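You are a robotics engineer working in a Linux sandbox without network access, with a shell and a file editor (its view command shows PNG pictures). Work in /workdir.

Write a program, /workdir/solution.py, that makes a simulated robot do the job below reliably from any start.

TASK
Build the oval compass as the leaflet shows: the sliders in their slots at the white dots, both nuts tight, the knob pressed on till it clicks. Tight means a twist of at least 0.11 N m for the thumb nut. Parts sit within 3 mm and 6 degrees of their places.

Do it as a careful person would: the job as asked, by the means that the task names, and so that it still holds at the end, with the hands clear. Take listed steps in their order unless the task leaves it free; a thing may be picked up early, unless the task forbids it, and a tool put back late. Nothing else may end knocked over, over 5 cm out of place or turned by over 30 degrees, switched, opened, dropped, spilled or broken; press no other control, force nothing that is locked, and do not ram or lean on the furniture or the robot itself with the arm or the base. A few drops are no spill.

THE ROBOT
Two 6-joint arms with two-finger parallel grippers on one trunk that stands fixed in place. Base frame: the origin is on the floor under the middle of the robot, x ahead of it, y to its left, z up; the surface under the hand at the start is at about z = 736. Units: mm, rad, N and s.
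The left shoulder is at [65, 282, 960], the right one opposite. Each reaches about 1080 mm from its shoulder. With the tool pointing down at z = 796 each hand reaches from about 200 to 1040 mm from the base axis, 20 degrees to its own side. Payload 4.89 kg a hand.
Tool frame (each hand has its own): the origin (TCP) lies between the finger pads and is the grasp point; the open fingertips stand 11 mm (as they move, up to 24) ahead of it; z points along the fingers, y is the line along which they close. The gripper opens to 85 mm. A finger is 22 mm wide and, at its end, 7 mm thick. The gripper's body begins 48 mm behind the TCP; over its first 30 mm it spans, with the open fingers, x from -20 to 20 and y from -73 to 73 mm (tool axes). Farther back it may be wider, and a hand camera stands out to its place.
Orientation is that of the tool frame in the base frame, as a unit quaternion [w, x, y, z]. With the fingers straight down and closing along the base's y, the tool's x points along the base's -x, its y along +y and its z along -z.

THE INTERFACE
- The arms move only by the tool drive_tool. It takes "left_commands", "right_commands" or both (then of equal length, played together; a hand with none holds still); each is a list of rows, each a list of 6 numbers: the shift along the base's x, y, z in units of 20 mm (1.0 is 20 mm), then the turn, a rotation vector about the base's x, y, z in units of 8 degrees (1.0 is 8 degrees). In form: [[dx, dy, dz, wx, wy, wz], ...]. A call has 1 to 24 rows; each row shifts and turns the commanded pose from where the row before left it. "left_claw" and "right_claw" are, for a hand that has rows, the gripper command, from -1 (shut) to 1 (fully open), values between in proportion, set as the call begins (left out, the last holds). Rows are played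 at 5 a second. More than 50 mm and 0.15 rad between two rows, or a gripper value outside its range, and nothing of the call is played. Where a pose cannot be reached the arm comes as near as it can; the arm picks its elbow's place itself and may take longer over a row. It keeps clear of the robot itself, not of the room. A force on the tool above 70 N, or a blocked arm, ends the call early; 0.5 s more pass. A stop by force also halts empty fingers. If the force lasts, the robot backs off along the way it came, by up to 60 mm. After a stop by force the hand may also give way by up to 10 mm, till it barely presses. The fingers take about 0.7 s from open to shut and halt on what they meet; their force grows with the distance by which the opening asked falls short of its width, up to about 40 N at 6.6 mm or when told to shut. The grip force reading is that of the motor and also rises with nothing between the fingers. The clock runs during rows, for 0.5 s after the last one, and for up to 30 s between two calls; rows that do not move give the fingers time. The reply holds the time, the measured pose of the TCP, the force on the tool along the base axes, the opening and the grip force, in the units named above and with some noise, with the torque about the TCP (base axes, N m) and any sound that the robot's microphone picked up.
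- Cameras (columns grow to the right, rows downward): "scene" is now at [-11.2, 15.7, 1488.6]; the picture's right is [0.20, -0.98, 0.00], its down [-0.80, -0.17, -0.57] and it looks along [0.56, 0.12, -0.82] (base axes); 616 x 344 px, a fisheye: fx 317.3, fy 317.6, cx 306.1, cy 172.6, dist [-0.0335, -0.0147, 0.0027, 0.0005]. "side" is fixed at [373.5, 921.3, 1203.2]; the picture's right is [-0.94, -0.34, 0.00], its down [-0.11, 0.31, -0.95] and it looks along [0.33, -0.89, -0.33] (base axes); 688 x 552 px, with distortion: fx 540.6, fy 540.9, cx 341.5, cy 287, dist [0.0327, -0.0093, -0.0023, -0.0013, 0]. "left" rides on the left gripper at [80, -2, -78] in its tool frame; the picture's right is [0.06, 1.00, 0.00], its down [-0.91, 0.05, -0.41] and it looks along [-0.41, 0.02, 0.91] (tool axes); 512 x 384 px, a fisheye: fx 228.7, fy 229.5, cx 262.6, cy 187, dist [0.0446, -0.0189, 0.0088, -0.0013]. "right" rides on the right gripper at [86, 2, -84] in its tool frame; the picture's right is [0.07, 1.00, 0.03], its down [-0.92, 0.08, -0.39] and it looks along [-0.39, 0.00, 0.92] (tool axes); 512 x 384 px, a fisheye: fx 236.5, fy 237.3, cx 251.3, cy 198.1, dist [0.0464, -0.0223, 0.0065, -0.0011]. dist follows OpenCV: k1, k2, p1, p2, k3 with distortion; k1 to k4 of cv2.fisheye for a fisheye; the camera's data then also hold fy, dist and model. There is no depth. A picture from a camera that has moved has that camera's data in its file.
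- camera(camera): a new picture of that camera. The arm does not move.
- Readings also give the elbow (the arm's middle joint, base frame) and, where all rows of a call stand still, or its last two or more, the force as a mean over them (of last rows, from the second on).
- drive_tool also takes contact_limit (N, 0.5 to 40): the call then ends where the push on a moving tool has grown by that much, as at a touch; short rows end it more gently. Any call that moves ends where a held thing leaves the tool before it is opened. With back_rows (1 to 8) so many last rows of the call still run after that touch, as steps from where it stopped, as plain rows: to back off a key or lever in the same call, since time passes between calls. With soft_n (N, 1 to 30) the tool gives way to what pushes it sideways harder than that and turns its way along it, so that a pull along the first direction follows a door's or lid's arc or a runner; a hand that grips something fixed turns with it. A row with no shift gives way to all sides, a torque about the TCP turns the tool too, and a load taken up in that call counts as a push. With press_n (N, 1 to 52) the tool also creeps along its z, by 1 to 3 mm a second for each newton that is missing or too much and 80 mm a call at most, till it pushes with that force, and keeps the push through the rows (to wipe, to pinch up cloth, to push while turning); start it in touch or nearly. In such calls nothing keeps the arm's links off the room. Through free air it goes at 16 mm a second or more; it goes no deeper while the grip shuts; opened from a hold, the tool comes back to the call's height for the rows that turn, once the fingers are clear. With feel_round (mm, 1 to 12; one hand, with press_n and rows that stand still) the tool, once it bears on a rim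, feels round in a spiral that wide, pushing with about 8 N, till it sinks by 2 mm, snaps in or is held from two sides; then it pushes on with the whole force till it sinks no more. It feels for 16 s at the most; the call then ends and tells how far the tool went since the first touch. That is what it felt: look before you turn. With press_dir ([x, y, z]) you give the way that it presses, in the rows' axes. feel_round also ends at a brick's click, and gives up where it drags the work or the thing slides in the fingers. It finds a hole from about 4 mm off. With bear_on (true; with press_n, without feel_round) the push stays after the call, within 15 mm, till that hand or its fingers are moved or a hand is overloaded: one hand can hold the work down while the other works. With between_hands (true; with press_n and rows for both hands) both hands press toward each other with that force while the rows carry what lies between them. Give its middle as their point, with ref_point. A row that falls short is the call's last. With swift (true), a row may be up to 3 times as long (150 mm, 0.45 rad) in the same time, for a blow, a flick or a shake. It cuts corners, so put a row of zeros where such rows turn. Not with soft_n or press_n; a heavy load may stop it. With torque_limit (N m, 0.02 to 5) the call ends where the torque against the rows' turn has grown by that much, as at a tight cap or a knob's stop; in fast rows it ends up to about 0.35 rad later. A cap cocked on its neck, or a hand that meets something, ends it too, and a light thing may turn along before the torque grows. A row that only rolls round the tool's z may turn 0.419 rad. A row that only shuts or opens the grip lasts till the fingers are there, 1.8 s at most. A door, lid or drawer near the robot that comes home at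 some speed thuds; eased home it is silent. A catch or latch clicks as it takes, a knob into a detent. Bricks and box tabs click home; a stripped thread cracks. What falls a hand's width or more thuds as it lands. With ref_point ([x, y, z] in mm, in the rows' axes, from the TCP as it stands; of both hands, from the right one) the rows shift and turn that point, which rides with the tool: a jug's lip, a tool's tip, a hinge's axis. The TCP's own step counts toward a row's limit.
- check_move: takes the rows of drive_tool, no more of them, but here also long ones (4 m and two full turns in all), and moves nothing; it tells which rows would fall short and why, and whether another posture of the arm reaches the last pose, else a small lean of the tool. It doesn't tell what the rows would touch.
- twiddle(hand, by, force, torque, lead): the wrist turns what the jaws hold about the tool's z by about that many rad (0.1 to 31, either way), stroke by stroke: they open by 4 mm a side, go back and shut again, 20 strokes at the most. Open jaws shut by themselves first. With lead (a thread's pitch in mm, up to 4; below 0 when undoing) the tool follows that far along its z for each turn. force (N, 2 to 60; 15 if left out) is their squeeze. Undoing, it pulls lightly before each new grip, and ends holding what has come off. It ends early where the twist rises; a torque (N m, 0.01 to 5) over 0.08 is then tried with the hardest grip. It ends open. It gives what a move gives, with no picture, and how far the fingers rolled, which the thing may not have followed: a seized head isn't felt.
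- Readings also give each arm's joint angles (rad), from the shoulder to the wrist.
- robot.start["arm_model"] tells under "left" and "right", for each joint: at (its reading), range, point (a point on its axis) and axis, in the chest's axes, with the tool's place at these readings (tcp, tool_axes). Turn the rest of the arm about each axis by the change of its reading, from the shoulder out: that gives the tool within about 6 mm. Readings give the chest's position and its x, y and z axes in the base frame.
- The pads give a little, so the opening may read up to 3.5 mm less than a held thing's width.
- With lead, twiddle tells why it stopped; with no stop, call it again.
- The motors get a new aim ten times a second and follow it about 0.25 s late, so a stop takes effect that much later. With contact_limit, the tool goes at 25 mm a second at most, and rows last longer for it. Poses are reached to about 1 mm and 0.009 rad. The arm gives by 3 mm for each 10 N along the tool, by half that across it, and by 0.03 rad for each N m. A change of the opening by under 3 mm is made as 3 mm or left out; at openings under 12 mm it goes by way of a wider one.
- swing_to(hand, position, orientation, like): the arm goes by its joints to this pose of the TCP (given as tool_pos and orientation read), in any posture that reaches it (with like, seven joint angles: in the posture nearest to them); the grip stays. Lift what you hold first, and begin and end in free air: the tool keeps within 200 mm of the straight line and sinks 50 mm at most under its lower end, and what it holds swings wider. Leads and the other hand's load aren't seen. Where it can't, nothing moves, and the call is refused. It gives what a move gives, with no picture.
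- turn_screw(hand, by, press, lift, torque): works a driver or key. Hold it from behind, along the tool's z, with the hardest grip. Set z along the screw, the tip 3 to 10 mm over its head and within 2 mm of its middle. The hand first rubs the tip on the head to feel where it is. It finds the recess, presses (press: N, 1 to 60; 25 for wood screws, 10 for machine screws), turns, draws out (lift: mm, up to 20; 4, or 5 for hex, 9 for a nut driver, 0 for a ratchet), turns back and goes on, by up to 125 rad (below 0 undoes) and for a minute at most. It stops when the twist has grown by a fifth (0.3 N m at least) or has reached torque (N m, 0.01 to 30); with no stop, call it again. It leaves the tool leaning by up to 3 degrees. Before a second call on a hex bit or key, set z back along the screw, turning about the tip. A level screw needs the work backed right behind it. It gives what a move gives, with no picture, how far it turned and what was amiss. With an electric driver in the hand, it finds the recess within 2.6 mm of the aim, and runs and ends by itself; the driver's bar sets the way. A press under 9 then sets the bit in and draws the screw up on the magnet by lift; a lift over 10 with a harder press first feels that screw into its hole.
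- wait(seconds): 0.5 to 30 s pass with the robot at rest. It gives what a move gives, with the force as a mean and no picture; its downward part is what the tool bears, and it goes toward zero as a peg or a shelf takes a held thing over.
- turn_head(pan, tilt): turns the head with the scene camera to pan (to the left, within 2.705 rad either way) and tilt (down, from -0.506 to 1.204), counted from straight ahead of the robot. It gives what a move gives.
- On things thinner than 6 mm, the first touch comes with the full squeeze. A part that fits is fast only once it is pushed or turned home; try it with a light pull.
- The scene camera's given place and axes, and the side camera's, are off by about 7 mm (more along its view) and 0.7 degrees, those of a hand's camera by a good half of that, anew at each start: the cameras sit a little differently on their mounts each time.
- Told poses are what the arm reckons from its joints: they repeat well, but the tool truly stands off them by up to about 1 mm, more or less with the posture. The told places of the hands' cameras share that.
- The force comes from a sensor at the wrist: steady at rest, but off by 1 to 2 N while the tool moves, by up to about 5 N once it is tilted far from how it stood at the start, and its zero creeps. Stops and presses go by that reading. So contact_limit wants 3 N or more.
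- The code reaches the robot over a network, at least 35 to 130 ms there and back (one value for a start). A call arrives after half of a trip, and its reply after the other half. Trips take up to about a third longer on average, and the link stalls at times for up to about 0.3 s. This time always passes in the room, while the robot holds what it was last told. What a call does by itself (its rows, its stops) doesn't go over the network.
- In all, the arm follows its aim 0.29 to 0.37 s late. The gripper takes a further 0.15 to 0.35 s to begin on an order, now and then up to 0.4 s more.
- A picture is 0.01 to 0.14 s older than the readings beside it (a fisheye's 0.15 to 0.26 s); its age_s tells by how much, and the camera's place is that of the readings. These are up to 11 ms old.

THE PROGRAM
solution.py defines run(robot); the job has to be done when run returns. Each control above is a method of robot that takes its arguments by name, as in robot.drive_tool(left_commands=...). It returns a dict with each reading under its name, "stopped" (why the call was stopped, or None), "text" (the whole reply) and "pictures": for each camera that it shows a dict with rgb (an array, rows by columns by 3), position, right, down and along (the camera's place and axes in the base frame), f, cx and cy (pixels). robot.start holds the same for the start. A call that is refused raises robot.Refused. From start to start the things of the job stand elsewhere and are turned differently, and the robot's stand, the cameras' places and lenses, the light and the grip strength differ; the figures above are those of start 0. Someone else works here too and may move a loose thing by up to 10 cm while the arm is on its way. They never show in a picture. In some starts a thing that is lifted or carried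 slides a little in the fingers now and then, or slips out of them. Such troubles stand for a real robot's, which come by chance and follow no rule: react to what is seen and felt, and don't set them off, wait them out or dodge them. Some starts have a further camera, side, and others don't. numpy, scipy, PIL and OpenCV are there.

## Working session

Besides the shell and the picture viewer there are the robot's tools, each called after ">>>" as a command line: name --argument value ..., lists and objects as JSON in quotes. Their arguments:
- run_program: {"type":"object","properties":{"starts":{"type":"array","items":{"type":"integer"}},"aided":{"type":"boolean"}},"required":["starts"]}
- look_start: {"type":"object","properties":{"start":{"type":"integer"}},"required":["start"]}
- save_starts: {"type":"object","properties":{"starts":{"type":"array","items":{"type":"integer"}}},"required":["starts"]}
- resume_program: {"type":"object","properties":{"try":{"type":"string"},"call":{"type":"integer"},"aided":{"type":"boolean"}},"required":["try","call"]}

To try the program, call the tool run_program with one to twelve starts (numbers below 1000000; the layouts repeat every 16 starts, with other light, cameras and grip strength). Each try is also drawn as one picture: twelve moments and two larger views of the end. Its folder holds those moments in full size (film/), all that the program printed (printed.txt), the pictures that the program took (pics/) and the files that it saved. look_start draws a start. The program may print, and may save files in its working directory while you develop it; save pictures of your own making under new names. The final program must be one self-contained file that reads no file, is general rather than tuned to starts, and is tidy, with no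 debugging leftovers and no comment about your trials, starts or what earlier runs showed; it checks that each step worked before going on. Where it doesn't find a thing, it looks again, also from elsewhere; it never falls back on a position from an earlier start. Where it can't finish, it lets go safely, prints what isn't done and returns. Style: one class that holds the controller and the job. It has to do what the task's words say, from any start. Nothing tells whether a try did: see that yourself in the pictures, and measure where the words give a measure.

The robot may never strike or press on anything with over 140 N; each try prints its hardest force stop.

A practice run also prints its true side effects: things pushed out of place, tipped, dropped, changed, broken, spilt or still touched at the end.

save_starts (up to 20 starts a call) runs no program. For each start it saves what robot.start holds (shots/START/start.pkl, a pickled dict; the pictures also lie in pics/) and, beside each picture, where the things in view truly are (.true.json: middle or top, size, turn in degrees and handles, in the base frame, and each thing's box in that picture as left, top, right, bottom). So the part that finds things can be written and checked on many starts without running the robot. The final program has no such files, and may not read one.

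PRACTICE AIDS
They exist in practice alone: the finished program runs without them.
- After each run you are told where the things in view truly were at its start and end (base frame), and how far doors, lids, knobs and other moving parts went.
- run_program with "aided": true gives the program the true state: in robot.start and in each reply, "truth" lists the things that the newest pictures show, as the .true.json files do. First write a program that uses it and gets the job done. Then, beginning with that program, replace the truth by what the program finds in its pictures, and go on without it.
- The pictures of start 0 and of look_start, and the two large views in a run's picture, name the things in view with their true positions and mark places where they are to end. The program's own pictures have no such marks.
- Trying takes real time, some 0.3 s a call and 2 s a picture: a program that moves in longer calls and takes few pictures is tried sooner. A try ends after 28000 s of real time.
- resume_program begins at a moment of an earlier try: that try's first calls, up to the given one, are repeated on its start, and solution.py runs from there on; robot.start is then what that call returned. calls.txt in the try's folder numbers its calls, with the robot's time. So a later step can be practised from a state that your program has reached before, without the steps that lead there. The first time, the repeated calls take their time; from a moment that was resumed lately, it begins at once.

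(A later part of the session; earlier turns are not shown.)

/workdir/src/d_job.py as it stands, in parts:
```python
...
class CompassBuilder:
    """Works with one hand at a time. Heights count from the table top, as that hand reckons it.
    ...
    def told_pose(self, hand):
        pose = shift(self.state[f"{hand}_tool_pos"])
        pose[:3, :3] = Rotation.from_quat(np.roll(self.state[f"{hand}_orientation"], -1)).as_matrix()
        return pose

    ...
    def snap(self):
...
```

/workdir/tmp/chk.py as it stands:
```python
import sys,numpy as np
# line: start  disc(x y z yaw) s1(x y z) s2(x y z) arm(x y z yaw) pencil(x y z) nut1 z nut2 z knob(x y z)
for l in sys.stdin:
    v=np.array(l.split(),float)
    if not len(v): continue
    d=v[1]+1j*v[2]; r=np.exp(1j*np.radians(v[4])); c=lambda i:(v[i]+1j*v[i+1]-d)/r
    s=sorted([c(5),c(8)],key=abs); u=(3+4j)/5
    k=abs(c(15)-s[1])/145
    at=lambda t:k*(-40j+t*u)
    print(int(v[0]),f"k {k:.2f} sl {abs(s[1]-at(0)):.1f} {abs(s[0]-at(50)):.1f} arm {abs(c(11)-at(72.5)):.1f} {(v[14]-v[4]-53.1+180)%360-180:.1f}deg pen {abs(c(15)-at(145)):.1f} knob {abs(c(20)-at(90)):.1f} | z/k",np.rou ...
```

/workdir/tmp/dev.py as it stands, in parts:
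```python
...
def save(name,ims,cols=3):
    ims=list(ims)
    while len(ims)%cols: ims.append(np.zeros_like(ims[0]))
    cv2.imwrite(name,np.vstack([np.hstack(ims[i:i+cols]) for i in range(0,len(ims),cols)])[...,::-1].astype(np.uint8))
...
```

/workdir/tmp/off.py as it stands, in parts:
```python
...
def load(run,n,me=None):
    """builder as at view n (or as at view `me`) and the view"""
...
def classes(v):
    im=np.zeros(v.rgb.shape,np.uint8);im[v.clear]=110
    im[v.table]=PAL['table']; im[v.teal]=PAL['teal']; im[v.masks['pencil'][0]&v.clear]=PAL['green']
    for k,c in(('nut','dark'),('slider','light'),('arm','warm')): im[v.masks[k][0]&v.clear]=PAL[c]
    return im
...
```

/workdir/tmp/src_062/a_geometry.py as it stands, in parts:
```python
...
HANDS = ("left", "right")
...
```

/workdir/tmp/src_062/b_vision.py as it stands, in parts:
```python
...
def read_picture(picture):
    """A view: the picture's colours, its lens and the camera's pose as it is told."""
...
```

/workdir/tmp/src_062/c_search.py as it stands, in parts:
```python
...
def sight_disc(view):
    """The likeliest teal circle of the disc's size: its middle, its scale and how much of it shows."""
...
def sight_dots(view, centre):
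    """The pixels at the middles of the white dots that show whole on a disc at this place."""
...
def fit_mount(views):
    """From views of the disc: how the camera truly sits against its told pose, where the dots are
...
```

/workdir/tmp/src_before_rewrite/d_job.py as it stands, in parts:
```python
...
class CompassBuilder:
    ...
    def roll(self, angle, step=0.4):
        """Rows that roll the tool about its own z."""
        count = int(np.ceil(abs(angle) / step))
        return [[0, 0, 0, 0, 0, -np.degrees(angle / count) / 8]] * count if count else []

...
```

>>> run_program --starts '[400,403,404,405,406,407,408,409,410,411,412,413]'

```text
start 400: the program ran to its end; ended at 948 s after 418 calls; force stops 0; side effects: none; picture: runs/063_start400/film.png
truly, at the start (base frame, mm): slotted disc middle [915.0, 199.0, 744.0], turned -2.0 degrees; stud slider middle [778.0, 159.0, 751.0], turned -134.0 degrees; stud slider middle [506.0, 56.0, 751.0], turned 107.0 degrees; drawing arm middle [604.0, 100.0, 745.0], turned -100.0 degrees; collared pencil middle [904.0, 25.0, 792.0], turned -118.0 degrees; thumb nut middle [817.0, -25.0, 743.0], turned 115.0 degrees; thumb nut middle [631.0, -87.0, 743.0], turned -121.0 degrees; guide knob middle [686.0, 127.0, 745.0], turned -164.0 degrees; set case middle [725.0, -381.0, 740.0], turned -89.0 degrees; stem cap middle [719.0, 476.0, 762.0], turned -87.0 degrees; set case middle [717.0, -488.0, 740.0], turned -89.0 degrees; arm rest middle [786.0, 323.0, 744.0], turned -80.0 degrees; stem cap middle [717.0, 512.0, 762.0], turned -87.0 degrees; stem cap middle [763.0, 478.0, 762.0], turned -87.0 degrees; case lid middle [918.0, -396.0, 743.0], turned -91.0 degrees; stem cap middle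 [715.0, 548.0, 762.0], turned -87.0 degrees
truly, at the end (base frame, mm): slotted disc middle [705.0, 47.0, 744.0], turned 64.0 degrees; stud slider middle [742.0, 29.0, 759.0], turned 153.0 degrees; stud slider middle [719.0, 77.0, 759.0], turned 63.0 degrees; drawing arm middle [707.0, 99.0, 762.0], turned 116.0 degrees; collared pencil middle [673.0, 169.0, 776.0], turned -126.0 degrees; thumb nut middle [742.0, 29.0, 768.0], turned -119.0 degrees; thumb nut middle [719.0, 77.0, 767.0], turned 3.0 degrees; guide knob middle [699.0, 116.0, 772.0], turned 45.0 degrees; stem cap middle [715.0, 548.0, 762.0], turned -87.0 degrees; stem cap middle [717.0, 512.0, 762.0], turned -87.0 degrees; stem cap middle [719.0, 476.0, 762.0], turned -87.0 degrees; set case middle [717.0, -488.0, 740.0], turned -89.0 degrees; peg block middle [739.0, 513.0, 747.0], turned -87.0 degrees; stem cap middle [759.0, 550.0, 762.0], turned -87.0 degrees; stem cap middle [761.0, 514.0, 762.0], turned -87.0 degrees; stem cap middle [763.0, 478.0, 762.0], turned -87.0 degrees
knob: the knob left the fingers
The compass is built.

start 403: the program ran to its end; ended at 884 s after 394 calls; force stops 0; side effects: none; picture: runs/063_start403/film.png
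truly, at the start (base frame, mm): slotted disc middle [802.0, 49.0, 755.0], turned -11.0 degrees; stud slider middle [557.0, -118.0, 761.0], turned 166.0 degrees; stud slider middle [733.0, -264.0, 761.0], turned 156.0 degrees; drawing arm middle [802.0, 256.0, 755.0], turned -27.0 degrees; collared pencil middle [916.0, -240.0, 798.0], turned -104.0 degrees; thumb nut middle [834.0, -201.0, 754.0], turned 91.0 degrees; thumb nut middle [710.0, -307.0, 754.0], turned -65.0 degrees; guide knob middle [576.0, -285.0, 756.0], turned -22.0 degrees; set case middle [677.0, -559.0, 752.0], turned -105.0 degrees; stem cap middle [723.0, 363.0, 774.0], turned -74.0 degrees; stem cap middle [714.0, 397.0, 774.0], turned -74.0 degrees; stem cap middle [766.0, 375.0, 774.0], turned -74.0 degrees; stem cap middle [704.0, 432.0, 774.0], turned -74.0 degrees; arm rest middle [841.0, 175.0, 757.0], turned -107.0 degrees
truly, at the end (base frame, mm): slotted disc middle [705.0, -3.0, 755.0], turned -8.0 degrees; stud slider middle [700.0, -41.0, 769.0], turned -99.0 degrees; stud slider middle [734.0, -7.0, 769.0], turned 171.0 degrees; drawing arm middle [750.0, 9.0, 771.0], turned 45.0 degrees; collared pencil middle [799.0, 59.0, 784.0], turned -29.0 degrees; thumb nut middle [700.0, -41.0, 776.0], turned -10.0 degrees; thumb nut middle [734.0, -7.0, 776.0], turned -163.0 degrees; guide knob middle [762.0, 21.0, 780.0], turned -157.0 degrees; set case middle [677.0, -559.0, 752.0], turned -105.0 degrees; stem cap middle [704.0, 432.0, 774.0], turned -74.0 degrees; set case middle [678.0, -662.0, 752.0], turned -92.0 degrees; stem cap middle [714.0, 397.0, 774.0], turned -74.0 degrees; stem cap middle [746.0, 444.0, 774.0], turned -74.0 degrees; stem cap middle [723.0, 363.0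, 774.0], turned -74.0 degrees; peg block middle [735.0, 403.0, 759.0], turned -74.0 degrees; stem cap middle [756.0, 409.0, 774.0], turned -74.0 degrees
The compass is built.

start 404: the program ran to its end; ended at 978 s after 431 calls; force stops 0; side effects: none; picture: runs/063_start404/film.png
truly, at the start (base frame, mm): slotted disc middle [929.0, 183.0, 746.0], turned -69.0 degrees; stud slider middle [893.0, 20.0, 752.0], turned 40.0 degrees; stud slider middle [849.0, -106.0, 752.0], turned 139.0 degrees; drawing arm middle [738.0, 336.0, 753.0], turned -74.0 degrees; collared pencil middle [1024.0, -67.0, 787.0], turned -5.0 degrees; thumb nut middle [797.0, 109.0, 745.0], turned -39.0 degrees; thumb nut middle [827.0, 16.0, 745.0], turned -56.0 degrees; guide knob middle [886.0, -51.0, 747.0], turned 83.0 degrees; arm rest middle [793.0, 417.0, 747.0], turned -62.0 degrees; set case middle [807.0, -383.0, 743.0], turned -90.0 degrees
truly, at the end (base frame, mm): slotted disc middle [684.0, 97.0, 746.0], turned -68.0 degrees; stud slider middle [650.0, 83.0, 759.0], turned 22.0 degrees; stud slider middle [695.0, 70.0, 759.0], turned -70.0 degrees; drawing arm middle [715.0, 65.0, 761.0], turned -15.0 degrees; collared pencil middle [781.0, 48.0, 774.0], turned 9.0 degrees; thumb nut middle [650.0, 83.0, 766.0], turned -130.0 degrees; thumb nut middle [695.0, 70.0, 766.0], turned -140.0 degrees; guide knob middle [731.0, 61.0, 770.0], turned 72.0 degrees; stem cap middle [799.0, 613.0, 765.0], turned -31.0 degrees; set case middle [808.0, -470.0, 743.0], turned -90.0 degrees
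The compass is built.

start 405: the program ran to its end; ended at 924 s after 404 calls; force stops 0; side effects: none; picture: runs/063_start405/film.png
truly, at the start (base frame, mm): slotted disc middle [708.0, 170.0, 747.0], turned 75.0 degrees; stud slider middle [675.0, -106.0, 754.0], turned 128.0 degrees; stud slider middle [536.0, -68.0, 754.0], turned -170.0 degrees; drawing arm middle [892.0, 179.0, 748.0], turned -90.0 degrees; collared pencil middle [844.0, -90.0, 791.0], turned -107.0 degrees; thumb nut middle [852.0, 47.0, 746.0], turned 0.0 degrees; thumb nut middle [708.0, -32.0, 746.0], turned -162.0 degrees; guide knob middle [865.0, -1.0, 748.0], turned 77.0 degrees; stem cap middle [626.0, 458.0, 767.0], turned -40.0 degrees; arm rest middle [744.0, 351.0, 748.0], turned -101.0 degrees; set case middle [698.0, -433.0, 745.0], turned -70.0 degrees; stem cap middle [598.0, 481.0, 767.0], turned -40.0 degrees; stem cap middle [654.0, 492.0, 767.0], turned -40.0 degrees; stem cap middle [571.0, 505.0, 767.0], turned -40.0 degrees; stem cap middle [627.0, 515.0, 767.0], turned -40.0 degrees; peg block middle [612.0, 498.0, 752.0], turned -40.0 degrees
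truly, at the end (base frame, mm): slotted disc middle [655.0, 115.0, 747.0], turned 88.0 degrees; stud slider middle [693.0, 114.0, 761.0], turned 178.0 degrees; stud slider middle [656.0, 146.0, 761.0], turned -95.0 degrees; drawing arm middle [638.0, 159.0, 764.0], turned 141.0 degrees; collared pencil middle [583.0, 204.0, 777.0], turned -84.0 degrees; thumb nut middle [693.0, 114.0, 769.0], turned 11.0 degrees; thumb nut middle [656.0, 146.0, 769.0], turned 163.0 degrees; guide knob middle [624.0, 170.0, 773.0], turned 36.0 degrees; stem cap middle [571.0, 505.0, 767.0], turned -40.0 degrees; stem cap middle [599.0, 538.0, 767.0], turned -40.0 degrees; stem cap middle [598.0, 481.0, 767.0], turned -40.0 degrees; stem cap middle [627.0, 515.0, 767.0], turned -40.0 degrees; stem cap middle [626.0, 458.0, 767.0], turned -40.0 degrees; peg block middle [612.0, 498.0, 752.0], turned -40.0 degrees; stem cap middle [654.0, 492.0, 767.0], turned -40.0 degrees; set case middle [698.0, -433.0, 745.0], turned -70.0 degrees
The compass is built.

start 406: the program ran to its end; ended at 887 s after 464 calls; force stops 0; side effects: none; picture: runs/063_start406/film.png
truly, at the start (base frame, mm): slotted disc middle [811.0, 50.0, 755.0], turned -11.0 degrees; stud slider middle [571.0, -112.0, 761.0], turned 165.0 degrees; stud slider middle [629.0, -62.0, 761.0], turned -48.0 degrees; drawing arm middle [856.0, 54.0, 772.0], turned 7.0 degrees; collared pencil middle [866.0, -135.0, 803.0], turned -109.0 degrees; thumb nut middle [688.0, -79.0, 754.0], turned 180.0 degrees; thumb nut middle [711.0, -137.0, 754.0], turned 169.0 degrees; guide knob middle [700.0, 4.0, 756.0], turned -11.0 degrees; arm rest middle [777.0, 290.0, 755.0], turned -109.0 degrees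; stem cap middle [598.0, 446.0, 773.0], turned -97.0 degrees; stem cap middle [642.0, 441.0, 773.0], turned -97.0 degrees; set case middle [680.0, -486.0, 751.0], turned -89.0 degrees; stem cap middle [603.0, 482.0, 773.0], turned -97.0 degrees; pencil holder middle [866.0, -135.0, 765.0], turned -109.0 degrees; stem cap middle [646.0, 476.0, 773.0], turned -97.0 degrees; peg block middle [624.0, 479.0, 758.0], turned -97.0 degrees
truly, at the end (base frame, mm): slotted disc middle [811.0, 50.0, 755.0], turned -11.0 degrees; stud slider middle [571.0, -112.0, 761.0], turned 165.0 degrees; stud slider middle [629.0, -62.0, 761.0], turned -48.0 degrees; drawing arm middle [856.0, 54.0, 772.0], turned 7.0 degrees; collared pencil middle [866.0, -135.0, 803.0], turned -109.0 degrees; thumb nut middle [688.0, -79.0, 754.0], turned 180.0 degrees; thumb nut middle [711.0, -137.0, 754.0], turned 169.0 degrees; guide knob middle [700.0, 4.0, 756.0], turned -11.0 degrees; stem cap middle [607.0, 518.0, 773.0], turned -97.0 degrees; stem cap middle [603.0, 482.0, 773.0], turned -97.0 degrees; stem cap middle [598.0, 446.0, 773.0], turned -97.0 degrees; stem cap middle [651.0, 512.0, 773.0], turned -97.0 degrees; stem cap middle [646.0, 476.0, 773.0], turned -97.0 degrees; peg block middle [624.0, 479.0, 758.0], turned -97.0 degrees; stem cap middle [642.0, 441.0, 773.0], turned -97.0 degrees; set case middle [682.0, -573.0, 751.0], turned -89.0 degrees
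disc: the views of the disc's dots do not agree
disc: the views of the disc's dots do not agree
disc: the views of the disc's dots do not agree
disc: the views of the disc's dots do not agree
disc: the views of the disc's dots do not agree
disc: the views of the disc's dots do not agree
disc: the views of the disc's dots do not agree
disc: the views of the disc's dots do not agree
disc: the views of the disc's dots do not agree
disc: the views of the disc's dots do not agree
disc: the views of the disc's dots do not agree
disc: the views of the disc's dots do not agree
Not done: disc, first slider, second slider, arm, first nut, second nut, knob, pencil

start 407: the program ran to its end; ended at 983 s after 438 calls; force stops 0; side effects: none; picture: runs/063_start407/film.png
truly, at the start (base frame, mm): slotted disc middle [881.0, -47.0, 748.0], turned 151.0 degrees; stud slider middle [840.0, -321.0, 755.0], turned -75.0 degrees; stud slider middle [661.0, -180.0, 755.0], turned -137.0 degrees; drawing arm middle [771.0, 12.0, 758.0], turned 152.0 degrees; collared pencil middle [949.0, -315.0, 794.0], turned -83.0 degrees; thumb nut middle [836.0, -230.0, 747.0], turned -112.0 degrees; thumb nut middle [1005.0, -148.0, 747.0], turned 57.0 degrees; guide knob middle [888.0, -315.0, 749.0], turned -86.0 degrees; set case middle [754.0, -603.0, 745.0], turned -89.0 degrees; stem cap middle [835.0, 284.0, 767.0], turned -114.0 degrees; arm rest middle [884.0, 100.0, 749.0], turned -116.0 degrees; stem cap middle [875.0, 267.0, 767.0], turned -114.0 degrees; set case middle [725.0, -702.0, 745.0], turned -81.0 degrees; stem cap middle [849.0, 317.0, 767.0], turned -114.0 degrees; stem cap middle [890.0, 300.0, 767.0], turned -114.0 degrees; peg block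 middle [869.0, 308.0, 752.0], turned -114.0 degrees
truly, at the end (base frame, mm): slotted disc middle [732.0, -22.0, 748.0], turned 159.0 degrees; stud slider middle [703.0, -11.0, 763.0], turned -22.0 degrees; stud slider middle [747.0, 16.0, 763.0], turned -111.0 degrees; drawing arm middle [683.0, -24.0, 765.0], turned -148.0 degrees; collared pencil middle [619.0, -64.0, 779.0], turned -43.0 degrees; thumb nut middle [703.0, -11.0, 771.0], turned 51.0 degrees; thumb nut middle [747.0, 16.0, 771.0], turned -152.0 degrees; guide knob middle [668.0, -33.0, 775.0], turned -36.0 degrees; set case middle [754.0, -603.0, 745.0], turned -89.0 degrees; set case middle [725.0, -702.0, 745.0], turned -81.0 degrees
arm: the jaws did not close on the arm
The compass is built.

start 408: the program ran to its end; ended at 895 s after 409 calls; force stops 0; side effects: none; picture: runs/063_start408/film.png
truly, at the start (base frame, mm): slotted disc middle [846.0, 107.0, 743.0], turned -137.0 degrees; stud slider middle [869.0, -54.0, 750.0], turned 35.0 degrees; stud slider middle [699.0, -215.0, 750.0], turned 33.0 degrees; drawing arm middle [750.0, 104.0, 747.0], turned -77.0 degrees; collared pencil middle [928.0, -157.0, 790.0], turned -78.0 degrees; thumb nut middle [772.0, -56.0, 742.0], turned 144.0 degrees; thumb nut middle [802.0, -182.0, 742.0], turned -51.0 degrees; guide knob middle [588.0, 65.0, 744.0], turned 87.0 degrees; set case middle [650.0, -448.0, 740.0], turned -84.0 degrees; arm rest middle [813.0, 322.0, 743.0], turned -76.0 degrees; stem cap middle [724.0, 450.0, 762.0], turned -131.0 degrees; set case middle [662.0, -549.0, 740.0], turned -95.0 degrees; stem cap middle [691.0, 479.0, 762.0], turned -131.0 degrees; stem cap middle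 [748.0, 477.0, 762.0], turned -131.0 degrees; stem cap middle [714.0, 506.0, 762.0], turned -131.0 degrees; peg block middle [731.0, 492.0, 747.0], turned -131.0 degrees
truly, at the end (base frame, mm): slotted disc middle [702.0, 51.0, 743.0], turned -131.0 degrees; stud slider middle [670.0, 78.0, 758.0], turned -42.0 degrees; stud slider middle [682.0, 27.0, 758.0], turned 46.0 degrees; drawing arm middle [687.0, 4.0, 761.0], turned -77.0 degrees; collared pencil middle [704.0, -70.0, 775.0], turned -81.0 degrees; thumb nut middle [670.0, 78.0, 766.0], turned 139.0 degrees; thumb nut middle [682.0, 27.0, 766.0], turned -59.0 degrees; guide knob middle [691.0, -14.0, 770.0], turned 91.0 degrees; set case middle [662.0, -549.0, 740.0], turned -95.0 degrees; set case middle [650.0, -448.0, 740.0], turned -84.0 degrees; stem cap middle [724.0, 450.0, 762.0], turned -131.0 degrees; peg block middle [731.0, 492.0, 747.0], turned -131.0 degrees
The compass is built.

start 409: the program ran to its end; ended at 805 s after 370 calls; force stops 0; side effects: none; picture: runs/063_start409/film.png
truly, at the start (base frame, mm): slotted disc middle [499.0, 215.0, 752.0], turned 152.0 degrees; stud slider middle [671.0, 161.0, 758.0], turned -10.0 degrees; stud slider middle [797.0, 106.0, 758.0], turned 165.0 degrees; drawing arm middle [852.0, 235.0, 753.0], turned -70.0 degrees; collared pencil middle [844.0, 54.0, 795.0], turned -71.0 degrees; thumb nut middle [524.0, 69.0, 751.0], turned -105.0 degrees; thumb nut middle [705.0, 3.0, 751.0], turned -104.0 degrees; guide knob middle [640.0, 218.0, 753.0], turned 5.0 degrees; arm rest middle [662.0, 413.0, 753.0], turned -82.0 degrees; stem cap middle [553.0, 575.0, 772.0], turned -88.0 degrees; stem cap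 middle [597.0, 577.0, 772.0], turned -88.0 degrees; stem cap middle [552.0, 611.0, 772.0], turned -88.0 degrees; stem cap middle [596.0, 613.0, 772.0], turned -88.0 degrees; peg block middle [574.0, 612.0, 757.0], turned -88.0 degrees; stem cap middle [551.0, 647.0, 772.0], turned -88.0 degrees; stem cap middle [595.0, 649.0, 772.0], turned -88.0 degrees
truly, at the end (base frame, mm): slotted disc middle [529.0, 176.0, 752.0], turned 153.0 degrees; stud slider middle [547.0, 210.0, 766.0], turned 63.0 degrees; stud slider middle [504.0, 189.0, 766.0], turned 150.0 degrees; drawing arm middle [484.0, 179.0, 768.0], turned -154.0 degrees; collared pencil middle [422.0, 148.0, 781.0], turned 175.0 degrees; thumb nut middle [546.0, 210.0, 773.0], turned -167.0 degrees; thumb nut middle [504.0, 189.0, 773.0], turned -177.0 degrees; guide knob middle [469.0, 171.0, 777.0], turned 171.0 degrees; stem cap middle [553.0, 575.0, 772.0], turned -88.0 degrees; stem cap middle [552.0, 611.0, 772.0], turned -88.0 degrees; stem cap middle [551.0, 647.0, 772.0], turned -88.0 degrees; stem cap middle [597.0, 577.0, 772.0], turned -88.0 degrees; stem cap middle [596.0, 613.0, 772.0], turned -88.0 degrees; peg block middle [574.0, 612.0, 757.0], turned -88.0 degrees; stem cap middle [595.0, 649.0, 772.0], turned -88.0 degrees; arm rest middle [662.0, 413.0, 753.0], turned -82.0 degrees
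The compass is built.

start 410: the program ran to its end; ended at 887 s after 390 calls; force stops 0; side effects: none; picture: runs/063_start410/film.png
truly, at the start (base frame, mm): slotted disc middle [820.0, 2.0, 750.0], turned -106.0 degrees; stud slider middle [758.0, -121.0, 756.0], turned -167.0 degrees; stud slider middle [757.0, -229.0, 756.0], turned -90.0 degrees; drawing arm middle [775.0, 212.0, 750.0], turned 152.0 degrees; collared pencil middle [834.0, -122.0, 793.0], turned -103.0 degrees; thumb nut middle [572.0, -34.0, 749.0], turned 83.0 degrees; thumb nut middle [655.0, -34.0, 749.0], turned 163.0 degrees; guide knob middle [636.0, -85.0, 751.0], turned -173.0 degrees; set case middle [640.0, -447.0, 747.0], turned -93.0 degrees; set case middle [591.0, -562.0, 747.0], turned -86.0 degrees; case lid middle [824.0, -509.0, 750.0], turned -98.0 degrees; stem cap middle [666.0, 478.0, 769.0], turned -92.0 degrees; stem cap middle [710.0, 477.0, 769.0], turned -92.0 degrees; lead tube middle [802.0, 419.0, 780.0], turned -74.0 degrees; stem cap middle [667.0, 514.0, 769.0], turned -92.0 degrees; pencil holder middle [834.0, -122.0, 759.0], turned -103.0 degrees
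truly, at the end (base frame, mm): slotted disc middle [679.0, 78.0, 750.0], turned -102.0 degrees; stud slider middle [642.0, 86.0, 763.0], turned 169.0 degrees; stud slider middle [673.0, 50.0, 763.0], turned -104.0 degrees; drawing arm middle [688.0, 34.0, 766.0], turned -49.0 degrees; collared pencil middle [733.0, -18.0, 779.0], turned -110.0 degrees; thumb nut middle [673.0, 50.0, 771.0], turned 174.0 degrees; thumb nut middle [642.0, 86.0, 771.0], turned -147.0 degrees; guide knob middle [699.0, 21.0, 775.0], turned 23.0 degrees; set case middle [591.0, -562.0, 747.0], turned -86.0 degrees; stem cap middle [668.0, 550.0, 769.0], turned -92.0 degrees; stem cap middle [667.0, 514.0, 769.0], turned -92.0 degrees; stem cap middle [666.0, 478.0, 769.0], turned -92.0 degrees; set case middle [640.0, -447.0, 747.0], turned -93.0 degrees; peg block middle [689.0, 513.0, 754.0], turned -92.0 degrees; stem cap middle [712.0, 549.0, 769.0], turned -92.0 degrees; stem cap middle [711.0, 513.0, 769.0], turned -92.0 degrees
The compass is built.

start 411: the program ran to its end; ended at 953 s after 437 calls; force stops 0; side effects: none; picture: runs/063_start411/film.png
truly, at the start (base frame, mm): slotted disc middle [814.0, 137.0, 749.0], turned -135.0 degrees; stud slider middle [774.0, -172.0, 755.0], turned -129.0 degrees; stud slider middle [588.0, -128.0, 755.0], turned 103.0 degrees; drawing arm middle [769.0, -5.0, 754.0], turned -92.0 degrees; collared pencil middle [938.0, -41.0, 796.0], turned -109.0 degrees; thumb nut middle [730.0, -16.0, 748.0], turned -155.0 degrees; thumb nut middle [843.0, -72.0, 748.0], turned -149.0 degrees; guide knob middle [584.0, 19.0, 750.0], turned 52.0 degrees; set case middle [747.0, -406.0, 745.0], turned -92.0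 degrees; stem cap middle [627.0, 476.0, 767.0], turned -123.0 degrees; arm rest middle [802.0, 364.0, 749.0], turned -93.0 degrees; stem cap middle [590.0, 500.0, 767.0], turned -123.0 degrees; stem cap middle [647.0, 506.0, 767.0], turned -123.0 degrees; set case middle [756.0, -512.0, 745.0], turned -84.0 degrees; stem cap middle [610.0, 530.0, 767.0], turned -123.0 degrees; peg block middle [628.0, 518.0, 752.0], turned -123.0 degrees
truly, at the end (base frame, mm): slotted disc middle [658.0, 129.0, 749.0], turned -130.0 degrees; stud slider middle [626.0, 156.0, 764.0], turned 139.0 degrees; stud slider middle [637.0, 105.0, 764.0], turned 48.0 degrees; drawing arm middle [643.0, 81.0, 766.0], turned -78.0 degrees; collared pencil middle [659.0, 5.0, 781.0], turned -90.0 degrees; thumb nut middle [626.0, 156.0, 772.0], turned 179.0 degrees; thumb nut middle [637.0, 105.0, 772.0], turned 143.0 degrees; guide knob middle [647.0, 63.0, 776.0], turned 98.0 degrees; stem cap middle [590.0, 500.0, 767.0], turned -123.0 degrees; stem cap middle [610.0, 530.0, 767.0], turned -123.0 degrees; stem cap middle [630.0, 560.0, 767.0], turned -123.0 degrees; stem cap middle [627.0, 476.0, 767.0], turned -123.0 degrees; stem cap middle [647.0, 506.0, 767.0], turned -123.0 degrees; peg block middle [628.0, 518.0, 752.0], turned -123.0 degrees; stem cap middle [666.0, 536.0, 767.0], turned -123.0 degrees; lead tube middle [776.0, 482.0, 778.0], turned -31.0 degrees
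arm: the fingers met something on their way to the arm
The compass is built.

start 412: the program ran to its end; ended at 951 s after 421 calls; force stops 0; side effects: none; picture: runs/063_start412/film.png
truly, at the start (base frame, mm): slotted disc middle [891.0, 87.0, 740.0], turned -39.0 degrees; stud slider middle [674.0, 38.0, 746.0], turned -86.0 degrees; stud slider middle [789.0, -214.0, 746.0], turned -49.0 degrees; drawing arm middle [830.0, 21.0, 752.0], turned -117.0 degrees; collared pencil middle [874.0, -156.0, 786.0], turned -89.0 degrees; thumb nut middle [634.0, -53.0, 739.0], turned -54.0 degrees; thumb nut middle [867.0, -263.0, 739.0], turned 83.0 degrees; guide knob middle [687.0, -55.0, 741.0], turned 55.0 degrees; set case middle [710.0, -479.0, 736.0], turned -85.0 degrees; set case middle [718.0, -581.0, 736.0], turned -95.0 degrees; stem cap middle [662.0, 398.0, 758.0], turned -46.0 degrees; stem cap middle [637.0, 424.0, 758.0], turned -46.0 degrees; arm rest middle [775.0, 314.0, 740.0], turned -98.0 degrees; stem cap middle [694.0, 428.0, 758.0], turned -46.0 degrees; stem cap middle [612.0, 450.0, 758.0], turned -46.0 degrees; stem cap middle [669.0, 454.0, 758.0], turned -46.0 degrees
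truly, at the end (base frame, mm): slotted disc middle [601.0, 175.0, 740.0], turned -62.0 degrees; stud slider middle [565.0, 156.0, 755.0], turned -152.0 degrees; stud slider middle [616.0, 148.0, 754.0], turned 118.0 degrees; drawing arm middle [639.0, 144.0, 757.0], turned -9.0 degrees; collared pencil middle [714.0, 132.0, 771.0], turned -84.0 degrees; thumb nut middle [565.0, 156.0, 763.0], turned 175.0 degrees; thumb nut middle [616.0, 148.0, 762.0], turned -44.0 degrees; guide knob middle [658.0, 141.0, 767.0], turned 172.0 degrees; stem cap middle [612.0, 450.0, 758.0], turned -46.0 degrees; stem cap middle [644.0, 480.0, 758.0], turned -46.0 degrees; stem cap middle [637.0, 424.0, 758.0], turned -46.0 degrees; stem cap middle [669.0, 454.0, 758.0], turned -46.0 degrees; peg block middle [653.0, 439.0, 743.0], turned -46.0 degrees; stem cap middle [662.0, 398.0, 758.0], turned -46.0 degrees; stem cap middle [694.0, 428.0, 758.0], turned -46.0 degrees; set case middle [710.0, -479.0, 736.0], turned -85.0 degrees
The compass is built.

start 413: the program ran to its end; ended at 931 s after 420 calls; force stops 0; side effects: none; picture: runs/063_start413/film.png
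truly, at the start (base frame, mm): slotted disc middle [762.0, 190.0, 753.0], turned -39.0 degrees; stud slider middle [601.0, 20.0, 760.0], turned -4.0 degrees; stud slider middle [761.0, -82.0, 760.0], turned -89.0 degrees; drawing arm middle [847.0, 231.0, 765.0], turned -2.0 degrees; collared pencil middle [881.0, -13.0, 800.0], turned -83.0 degrees; thumb nut middle [953.0, 149.0, 752.0], turned -89.0 degrees; thumb nut middle [800.0, -133.0, 752.0], turned -13.0 degrees; guide knob middle [782.0, 33.0, 754.0], turned -4.0 degrees; set case middle [811.0, -345.0, 750.0], turned -91.0 degrees; stem cap middle [716.0, 512.0, 772.0], turned -61.0 degrees; stem cap middle [699.0, 544.0, 772.0], turned -61.0 degrees; pencil holder middle [881.0, -13.0, 763.0], turned -83.0 degrees; set case middle [792.0, -455.0, 750.0], turned -82.0 degrees; stem cap middle [755.0, 533.0, 772.0], turned -61.0 degrees; stem cap middle [682.0, 575.0, 772.0], turned -61.0 degrees; peg block middle [718.0, 554.0, 757.0], turned -61.0 degrees
truly, at the end (base frame, mm): slotted disc middle [650.0, 126.0, 753.0], turned -56.0 degrees; stud slider middle [616.0, 104.0, 768.0], turned 34.0 degrees; stud slider middle [668.0, 100.0, 768.0], turned -59.0 degrees; drawing arm middle [691.0, 100.0, 770.0], turned -3.0 degrees; collared pencil middle [766.0, 96.0, 784.0], turned -68.0 degrees; thumb nut middle [616.0, 104.0, 776.0], turned 31.0 degrees; thumb nut middle [668.0, 100.0, 776.0], turned 139.0 degrees; guide knob middle [709.0, 98.0, 780.0], turned -88.0 degrees; stem cap middle [682.0, 575.0, 772.0], turned -61.0 degrees; stem cap middle [699.0, 544.0, 772.0], turned -61.0 degrees; stem cap middle [716.0, 512.0, 772.0], turned -61.0 degrees; stem cap middle [720.0, 596.0, 772.0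], turned -61.0 degrees; peg block middle [718.0, 554.0, 757.0], turned -61.0 degrees; stem cap middle [738.0, 565.0, 772.0], turned -61.0 degrees; stem cap middle [755.0, 533.0, 772.0], turned -61.0 degrees; set case middle [792.0, -455.0, 750.0], turned -82.0 degrees
second slider: the jaws did not close on the slider
The compass is built.
```

```bash
cd /workdir && python tmp/chk.py <<EOF
400 705 47 744 64 742 29 759 719 77 759 707 99 762 116 673 169 776 768 767 699 116 772
403 705 -3 755 -8 700 -41 769 734 -7 769 750 9 771 45 799 59 784 776 776 762 21 780
404 684 97 746 -68 650 83 759 695 70 759 715 65 761 -15 781 48 774 766 766 731 61 770
405 655 115 747 88 693 114 761 656 146 761 638 159 764 141 583 204 777 769 769 624 170 773
407 732 -22 748 159 703 -11 763 747 16 763 683 -24 765 -148 619 -64 779 771 771 668 -33 775
408 702 51 743 -131 670 78 758 682 27 758 687 4 761 -77 704 -70 775 766 766 691 -14 770
409 529 176 752 153 547 210 766 504 189 766 484 179 768 -154 422 148 781 773 773 469 171 777
410 679 78 750 -102 642 86 763 673 50 763 688 34 766 -49 733 -18 779 771 771 699 21 775
411 658 129 749 -130 626 156 764 637 105 764 643 81 766 -78 659 5 781 772 772 647 63 776
412 601 175 740 -62 565 156 755 616 148 754 639 144 757 -9 714 132 771 763 762 658 141 767
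413 650 126 753 -56 616 104 768 668 100 768 691 100 770 -3 766 96 784 776 776 709 98 780
EOF
ls runs/063_start406 runs/063_start406/pics | head -50; cat tmp/dev.py
```

```text
400 k 1.08 sl 1.9 1.0 arm 1.8 -1.1deg pen 2.0 knob 1.7 | z/k [13.9 13.9 16.7 29.7 22.3 21.4 26. ]
403 k 0.97 sl 0.6 0.2 arm 1.0 -0.1deg pen 0.7 knob 1.0 | z/k [14.4 14.4 16.5 29.9 21.6 21.6 25.8]
404 k 0.94 sl 0.7 1.1 arm 0.6 -0.1deg pen 0.7 knob 0.5 | z/k [13.9 13.9 16.  29.9 21.4 21.4 25.7]
405 k 0.98 sl 1.2 1.6 arm 1.2 -0.1deg pen 1.3 knob 1.8 | z/k [14.3 14.3 17.3 30.6 22.4 22.4 26.5]
407 k 1.04 sl 0.9 0.2 arm 0.7 -0.1deg pen 0.6 knob 0.4 | z/k [14.4 14.4 16.3 29.8 22.1 22.1 25.9]
408 k 1.05 sl 0.6 0.7 arm 0.7 0.9deg pen 1.7 knob 0.9 | z/k [14.3 14.3 17.2 30.6 22.  22.  25.8]
409 k 0.96 sl 0.6 0.7 arm 0.6 -0.1deg pen 1.2 knob 1.2 | z/k [14.5 14.5 16.6 30.1 21.8 21.8 26. ]
410 k 0.95 sl 0.3 0.1 arm 0.8 -0.1deg pen 0.4 knob 0.9 | z/k [13.6 13.6 16.8 30.4 22.  22.  26.2]
411 k 1.07 sl 0.8 0.7 arm 0.2 -1.1deg pen 1.7 knob 0.1 | z/k [14.1 14.1 15.9 30.  21.6 21.6 25.3]
412 k 1.04 sl 0.9 0.7 arm 0.3 -0.1deg pen 0.7 knob 1.2 | z/k [14.4 13.5 16.3 29.8 22.1 21.1 25.9]
413 k 1.04 sl 1.2 0.7 arm 1.0 -0.1deg pen 0.8 knob 0.3 | z/k [14.5 14.5 16.4 29.9 22.2 22.2 26.1]
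runs/063_start406:
calls.txt
film
film.png
pics
printed.txt
solution.py

runs/063_start406/pics:
000_left.json
000_left.png
000_right.json
000_right.png
000_scene.json
000_scene.png
000_side.json
000_side.png
004_right.json
004_right.png
006_right.json
006_right.png
009_right.json
009_right.png
011_right.json
011_right.png
016_left.json
016_left.png
018_left.json
018_left.png
021_left.json
021_left.png
023_left.json
023_left.png
026_left.json
026_left.png
028_left.json
028_left.png
031_left.json
031_left.png
033_left.json
033_left.png
036_left.json
036_left.png
038_left.json
038_left.png
041_left.json
041_left.png
043_left.json
043_left.png
046_left.json
import sys,glob,pickle,json,os
src=''.join(open(f).read() for f in sorted(glob.glob('/workdir/src/[a-y]_*.py')))
exec(compile(src,'sol','exec'))
def q2T(p,q):
    T=shift(p);T[:3,:3]=Rotation.from_quat([q[1],q[2],q[3],q[0]]).as_matrix();return T
def save(name,ims,cols=3):
    ims=list(ims)
    while len(ims)%cols: ims.append(np.zeros_like(ims[0]))
    cv2.imwrite(name,np.vstack([np.hstack(ims[i:i+cols]) for i in range(0,len(ims),cols)])[...,::-1].astype(np.uint8))
PAL=dict(table=(40,70,40),light=(255,255,255),dark=(140,60,200),green=(0,255,0),teal=(0,200,220),warm=(255,130,0))
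def classes(v):
    im=np.zeros(v.rgb.shape,np.uint8);im[v.clear]=110
    for k,c in PAL.items(): im[v.masks[k]]=c
    return im
def overlay(v,bodies,pose,holes=(),size=300,half=None):
    placed=[carry(pose,b) for b in bodies]
    _,px,_,_=outline(v,placed,[carry(pose,h) for h in holes],1.0)
    c=(px.min(0)+px.max(0))/2; half=half or np.ptp(px,axis=0).max()/2+10; s=size/2/half
    M=np.array([[s,0,size/2-s*c[0]],[0,s,size/2-s*c[1]]])
    im=v.rgb.copy(); im[grow(v.clear,1)&~v.clear]=(0,0,255)
    im=cv2.warpAffine(im,M,(size,size),flags=cv2.INTER_CUBIC).clip(0,255).astype(np.uint8)
    for p in px*s+M[:,2]: cv2.circle(im,tuple(np.round(p).astype(int)),1,(255,0,255),-1)
    return im[::-1,::-1].copy()
```

```bash
cd /workdir && python - <<'EOF'
import cv2,numpy as np
ims=[cv2.imread(f'runs/063_start406/pics/{n:03d}_left.png') for n in (26,28,31,33,36,38)]
cv2.imwrite('tmp/x.png',np.vstack([np.hstack(ims[:3]),np.hstack(ims[3:])]))
EOF
```

```text
(no output)
```

View /workdir/tmp/x.png

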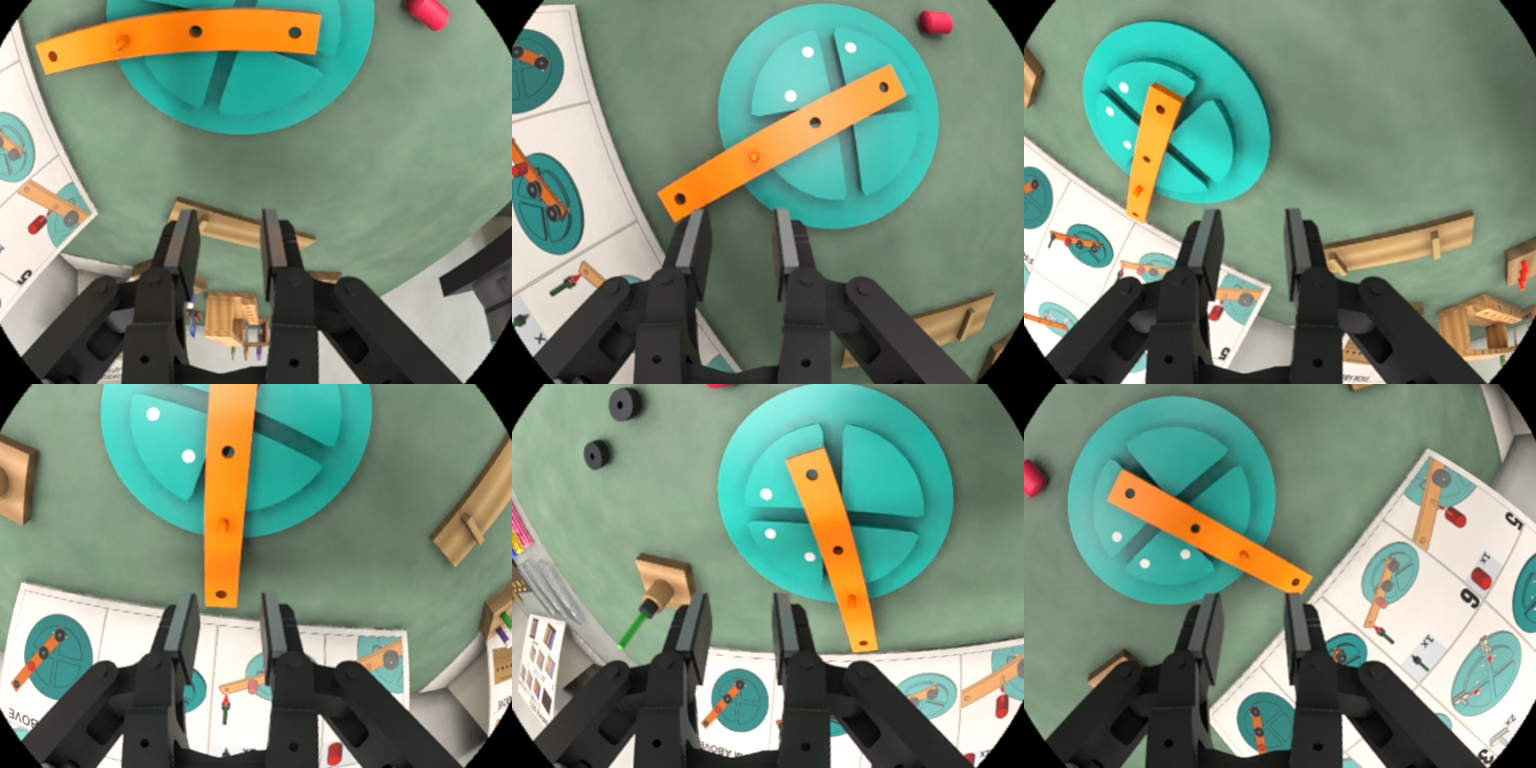

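```bash
cd /workdir && cat runs/063_start406/pics/026_left.json | head -c 900; echo; sed -n 1,30p runs/063_start406/calls.txt; cat > tmp/t406.py <<'EOF'
exec(open('/workdir/tmp/off.py').read())
def pic(run,name):
    d=json.load(open(f'/workdir/runs/{run}/pics/{name}.json')); d['rgb']=cv2.imread(f'/workdir/runs/{run}/pics/{name}.png')[...,::-1]; return d
EOF
```

```text
{"position": [810.4, 5.3, 916.6], "right": [-0.9888, -0.1489, -0.0115], "down": [-0.1038, 0.63, 0.7696], "along": [-0.1074, 0.7622, -0.6385], "f": 254.9, "cx": 253.1, "cy": 185.2, "fy": 255.8, "dist": [0.0161, -0.0158, 0.0085, -0.0012], "model": "fisheye", "age_s": 0.206}
1 4.3 s drive_tool
2 8.8 s drive_tool
3 8.9 s camera
4 12.0 s drive_tool
5 12.1 s camera
6 15.3 s drive_tool
7 15.3 s camera
8 18.4 s drive_tool
9 18.5 s camera
10 22.2 s drive_tool
11 27.5 s drive_tool
12 27.6 s camera
13 30.7 s drive_tool
14 30.8 s camera
15 33.9 s drive_tool
16 34.0 s camera
17 37.1 s drive_tool
18 37.1 s camera
19 42.6 s drive_tool
20 42.6 s camera
21 46.0 s drive_tool
22 46.0 s camera
23 49.2 s drive_tool
24 49.2 s camera
25 52.2 s drive_tool
26 52.2 s camera
27 55.2 s drive_tool
28 55.2 s camera
29 58.4 s drive_tool
30 58.4 s camera
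```

>>> save_starts --starts '[406]'

```text
shots/406: start.pkl, pics/000_scene.true.json, pics/000_right.true.json, pics/000_left.true.json, pics/000_side.true.json
```

```bash
cd /workdir && cat >> tmp/t406.py <<'EOF'
def rebuild(run,start):
    st=pickle.load(open(f'/workdir/shots/{start}/start.pkl','rb'))
    b=CompassBuilder(SimpleNamespace(start=st))
    cam={h:inv(b.told_pose(h))@read_picture(st['pictures'][h]).told for h in HANDS}
    def view(name,gap=30):
        h=name.split('_')[1]; p=pic(run,name); T=read_picture(p).told@inv(cam[h])
        b.hand=h; b.state=dict(st); b.state[h+'_tool_pos']=T[:3,3]; b.state[h+'_orientation']=np.roll(Rotation.from_matrix(T[:3,:3]).as_quat(),1); b.state[h+'_finger_gap']=gap
        b.robot=SimpleNamespace(camera=lambda camera:{'pictures':{camera:p}})
        return b.snap()
    return b,view
def names(run): return sorted(os.path.basename(f)[:-4] for f in glob.glob(f'/workdir/runs/{run}/pics/*.png') if not os.path.basename(f).startswith('000'))
EOF
python - <<'EOF'
exec(open('/workdir/tmp/t406.py').read())
b,view=rebuild('063_start406',406); ns=names('063_start406'); print(len(ns),ns[:30])
vs=[view(n,5 if i<8 else 30) for i,n in enumerate(ns[:17])]
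for v in vs:
    d=sight_disc(v); print(round(d.score,2),getattr(d,'place',None),getattr(d,'scale',None), len(sight_dots(v,d.place)) if d.score else '')
print(fit_mount(vs[8:]))
save('tmp/x.png',[classes(v) for v in vs[8:14]])
EOF
```

```text
204 ['004_right', '006_right', '009_right', '011_right', '016_left', '018_left', '021_left', '023_left', '026_left', '028_left', '031_left', '033_left', '036_left', '038_left', '041_left', '043_left', '046_left', '052_left', '054_left', '057_left', '059_left', '064_right', '066_right', '069_right', '071_right', '075_left', '078_left', '080_left', '082_left', '085_left']
0.32 [819.59813119  50.59550066   0.        ] 1.1645394284795434 0
0.97 [812.62541668  54.09910011   0.        ] 1.133645272962113 3
0.77 [812.93084896  62.35393511   0.        ] 1.1649102089211512 2
0.71 [819.78215833  60.48400853   0.        ] 1.1737265262455516 0
0.0 None None 
0.9 [815.34866305  42.95934257   0.        ] 1.149577868593934 3
0.81 [814.76093356  31.4539912    0.        ] 1.1634197716687944 2
0.0 [827.71471268  34.59486986   0.        ] 1.206164281507568 
0.0 [816.46431005  52.50943201   0.        ] 1.187118806115565 
0.72 [811.24096276  50.28378747   0.        ] 1.1780616437944351 3
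0.0 [828.1313643   42.48086879   0.        ] 1.2159107806341594 
0.0 [811.03496405  44.39518238   0.        ] 1.190783601205563 
0.0 [816.47802469  46.12870637   0.        ] 1.1973236127687215 
0.86 [807.30824567  42.26653533   0.        ] 1.1541746227285166 3
0.0 [804.27363929  49.88297844   0.        ] 1.1925429141628756 
0.0 [814.72327133  43.79670023   0.        ] 1.207594618523022 
0.72 [800.13112806  57.8871925    0.        ] 1.1786725144457566 3
(array([[ 0.99999642,  0.00187929,  0.00190521,  4.81051823],
       [-0.00187825,  0.99999809, -0.00054778, -3.44991949],
       [-0.00190624,  0.0005442 ,  0.99999804,  6.72031851],
       [ 0.        ,  0.        ,  0.        ,  1.        ]]), array([], shape=(0, 3), dtype=float64), np.float64(1.0))
```

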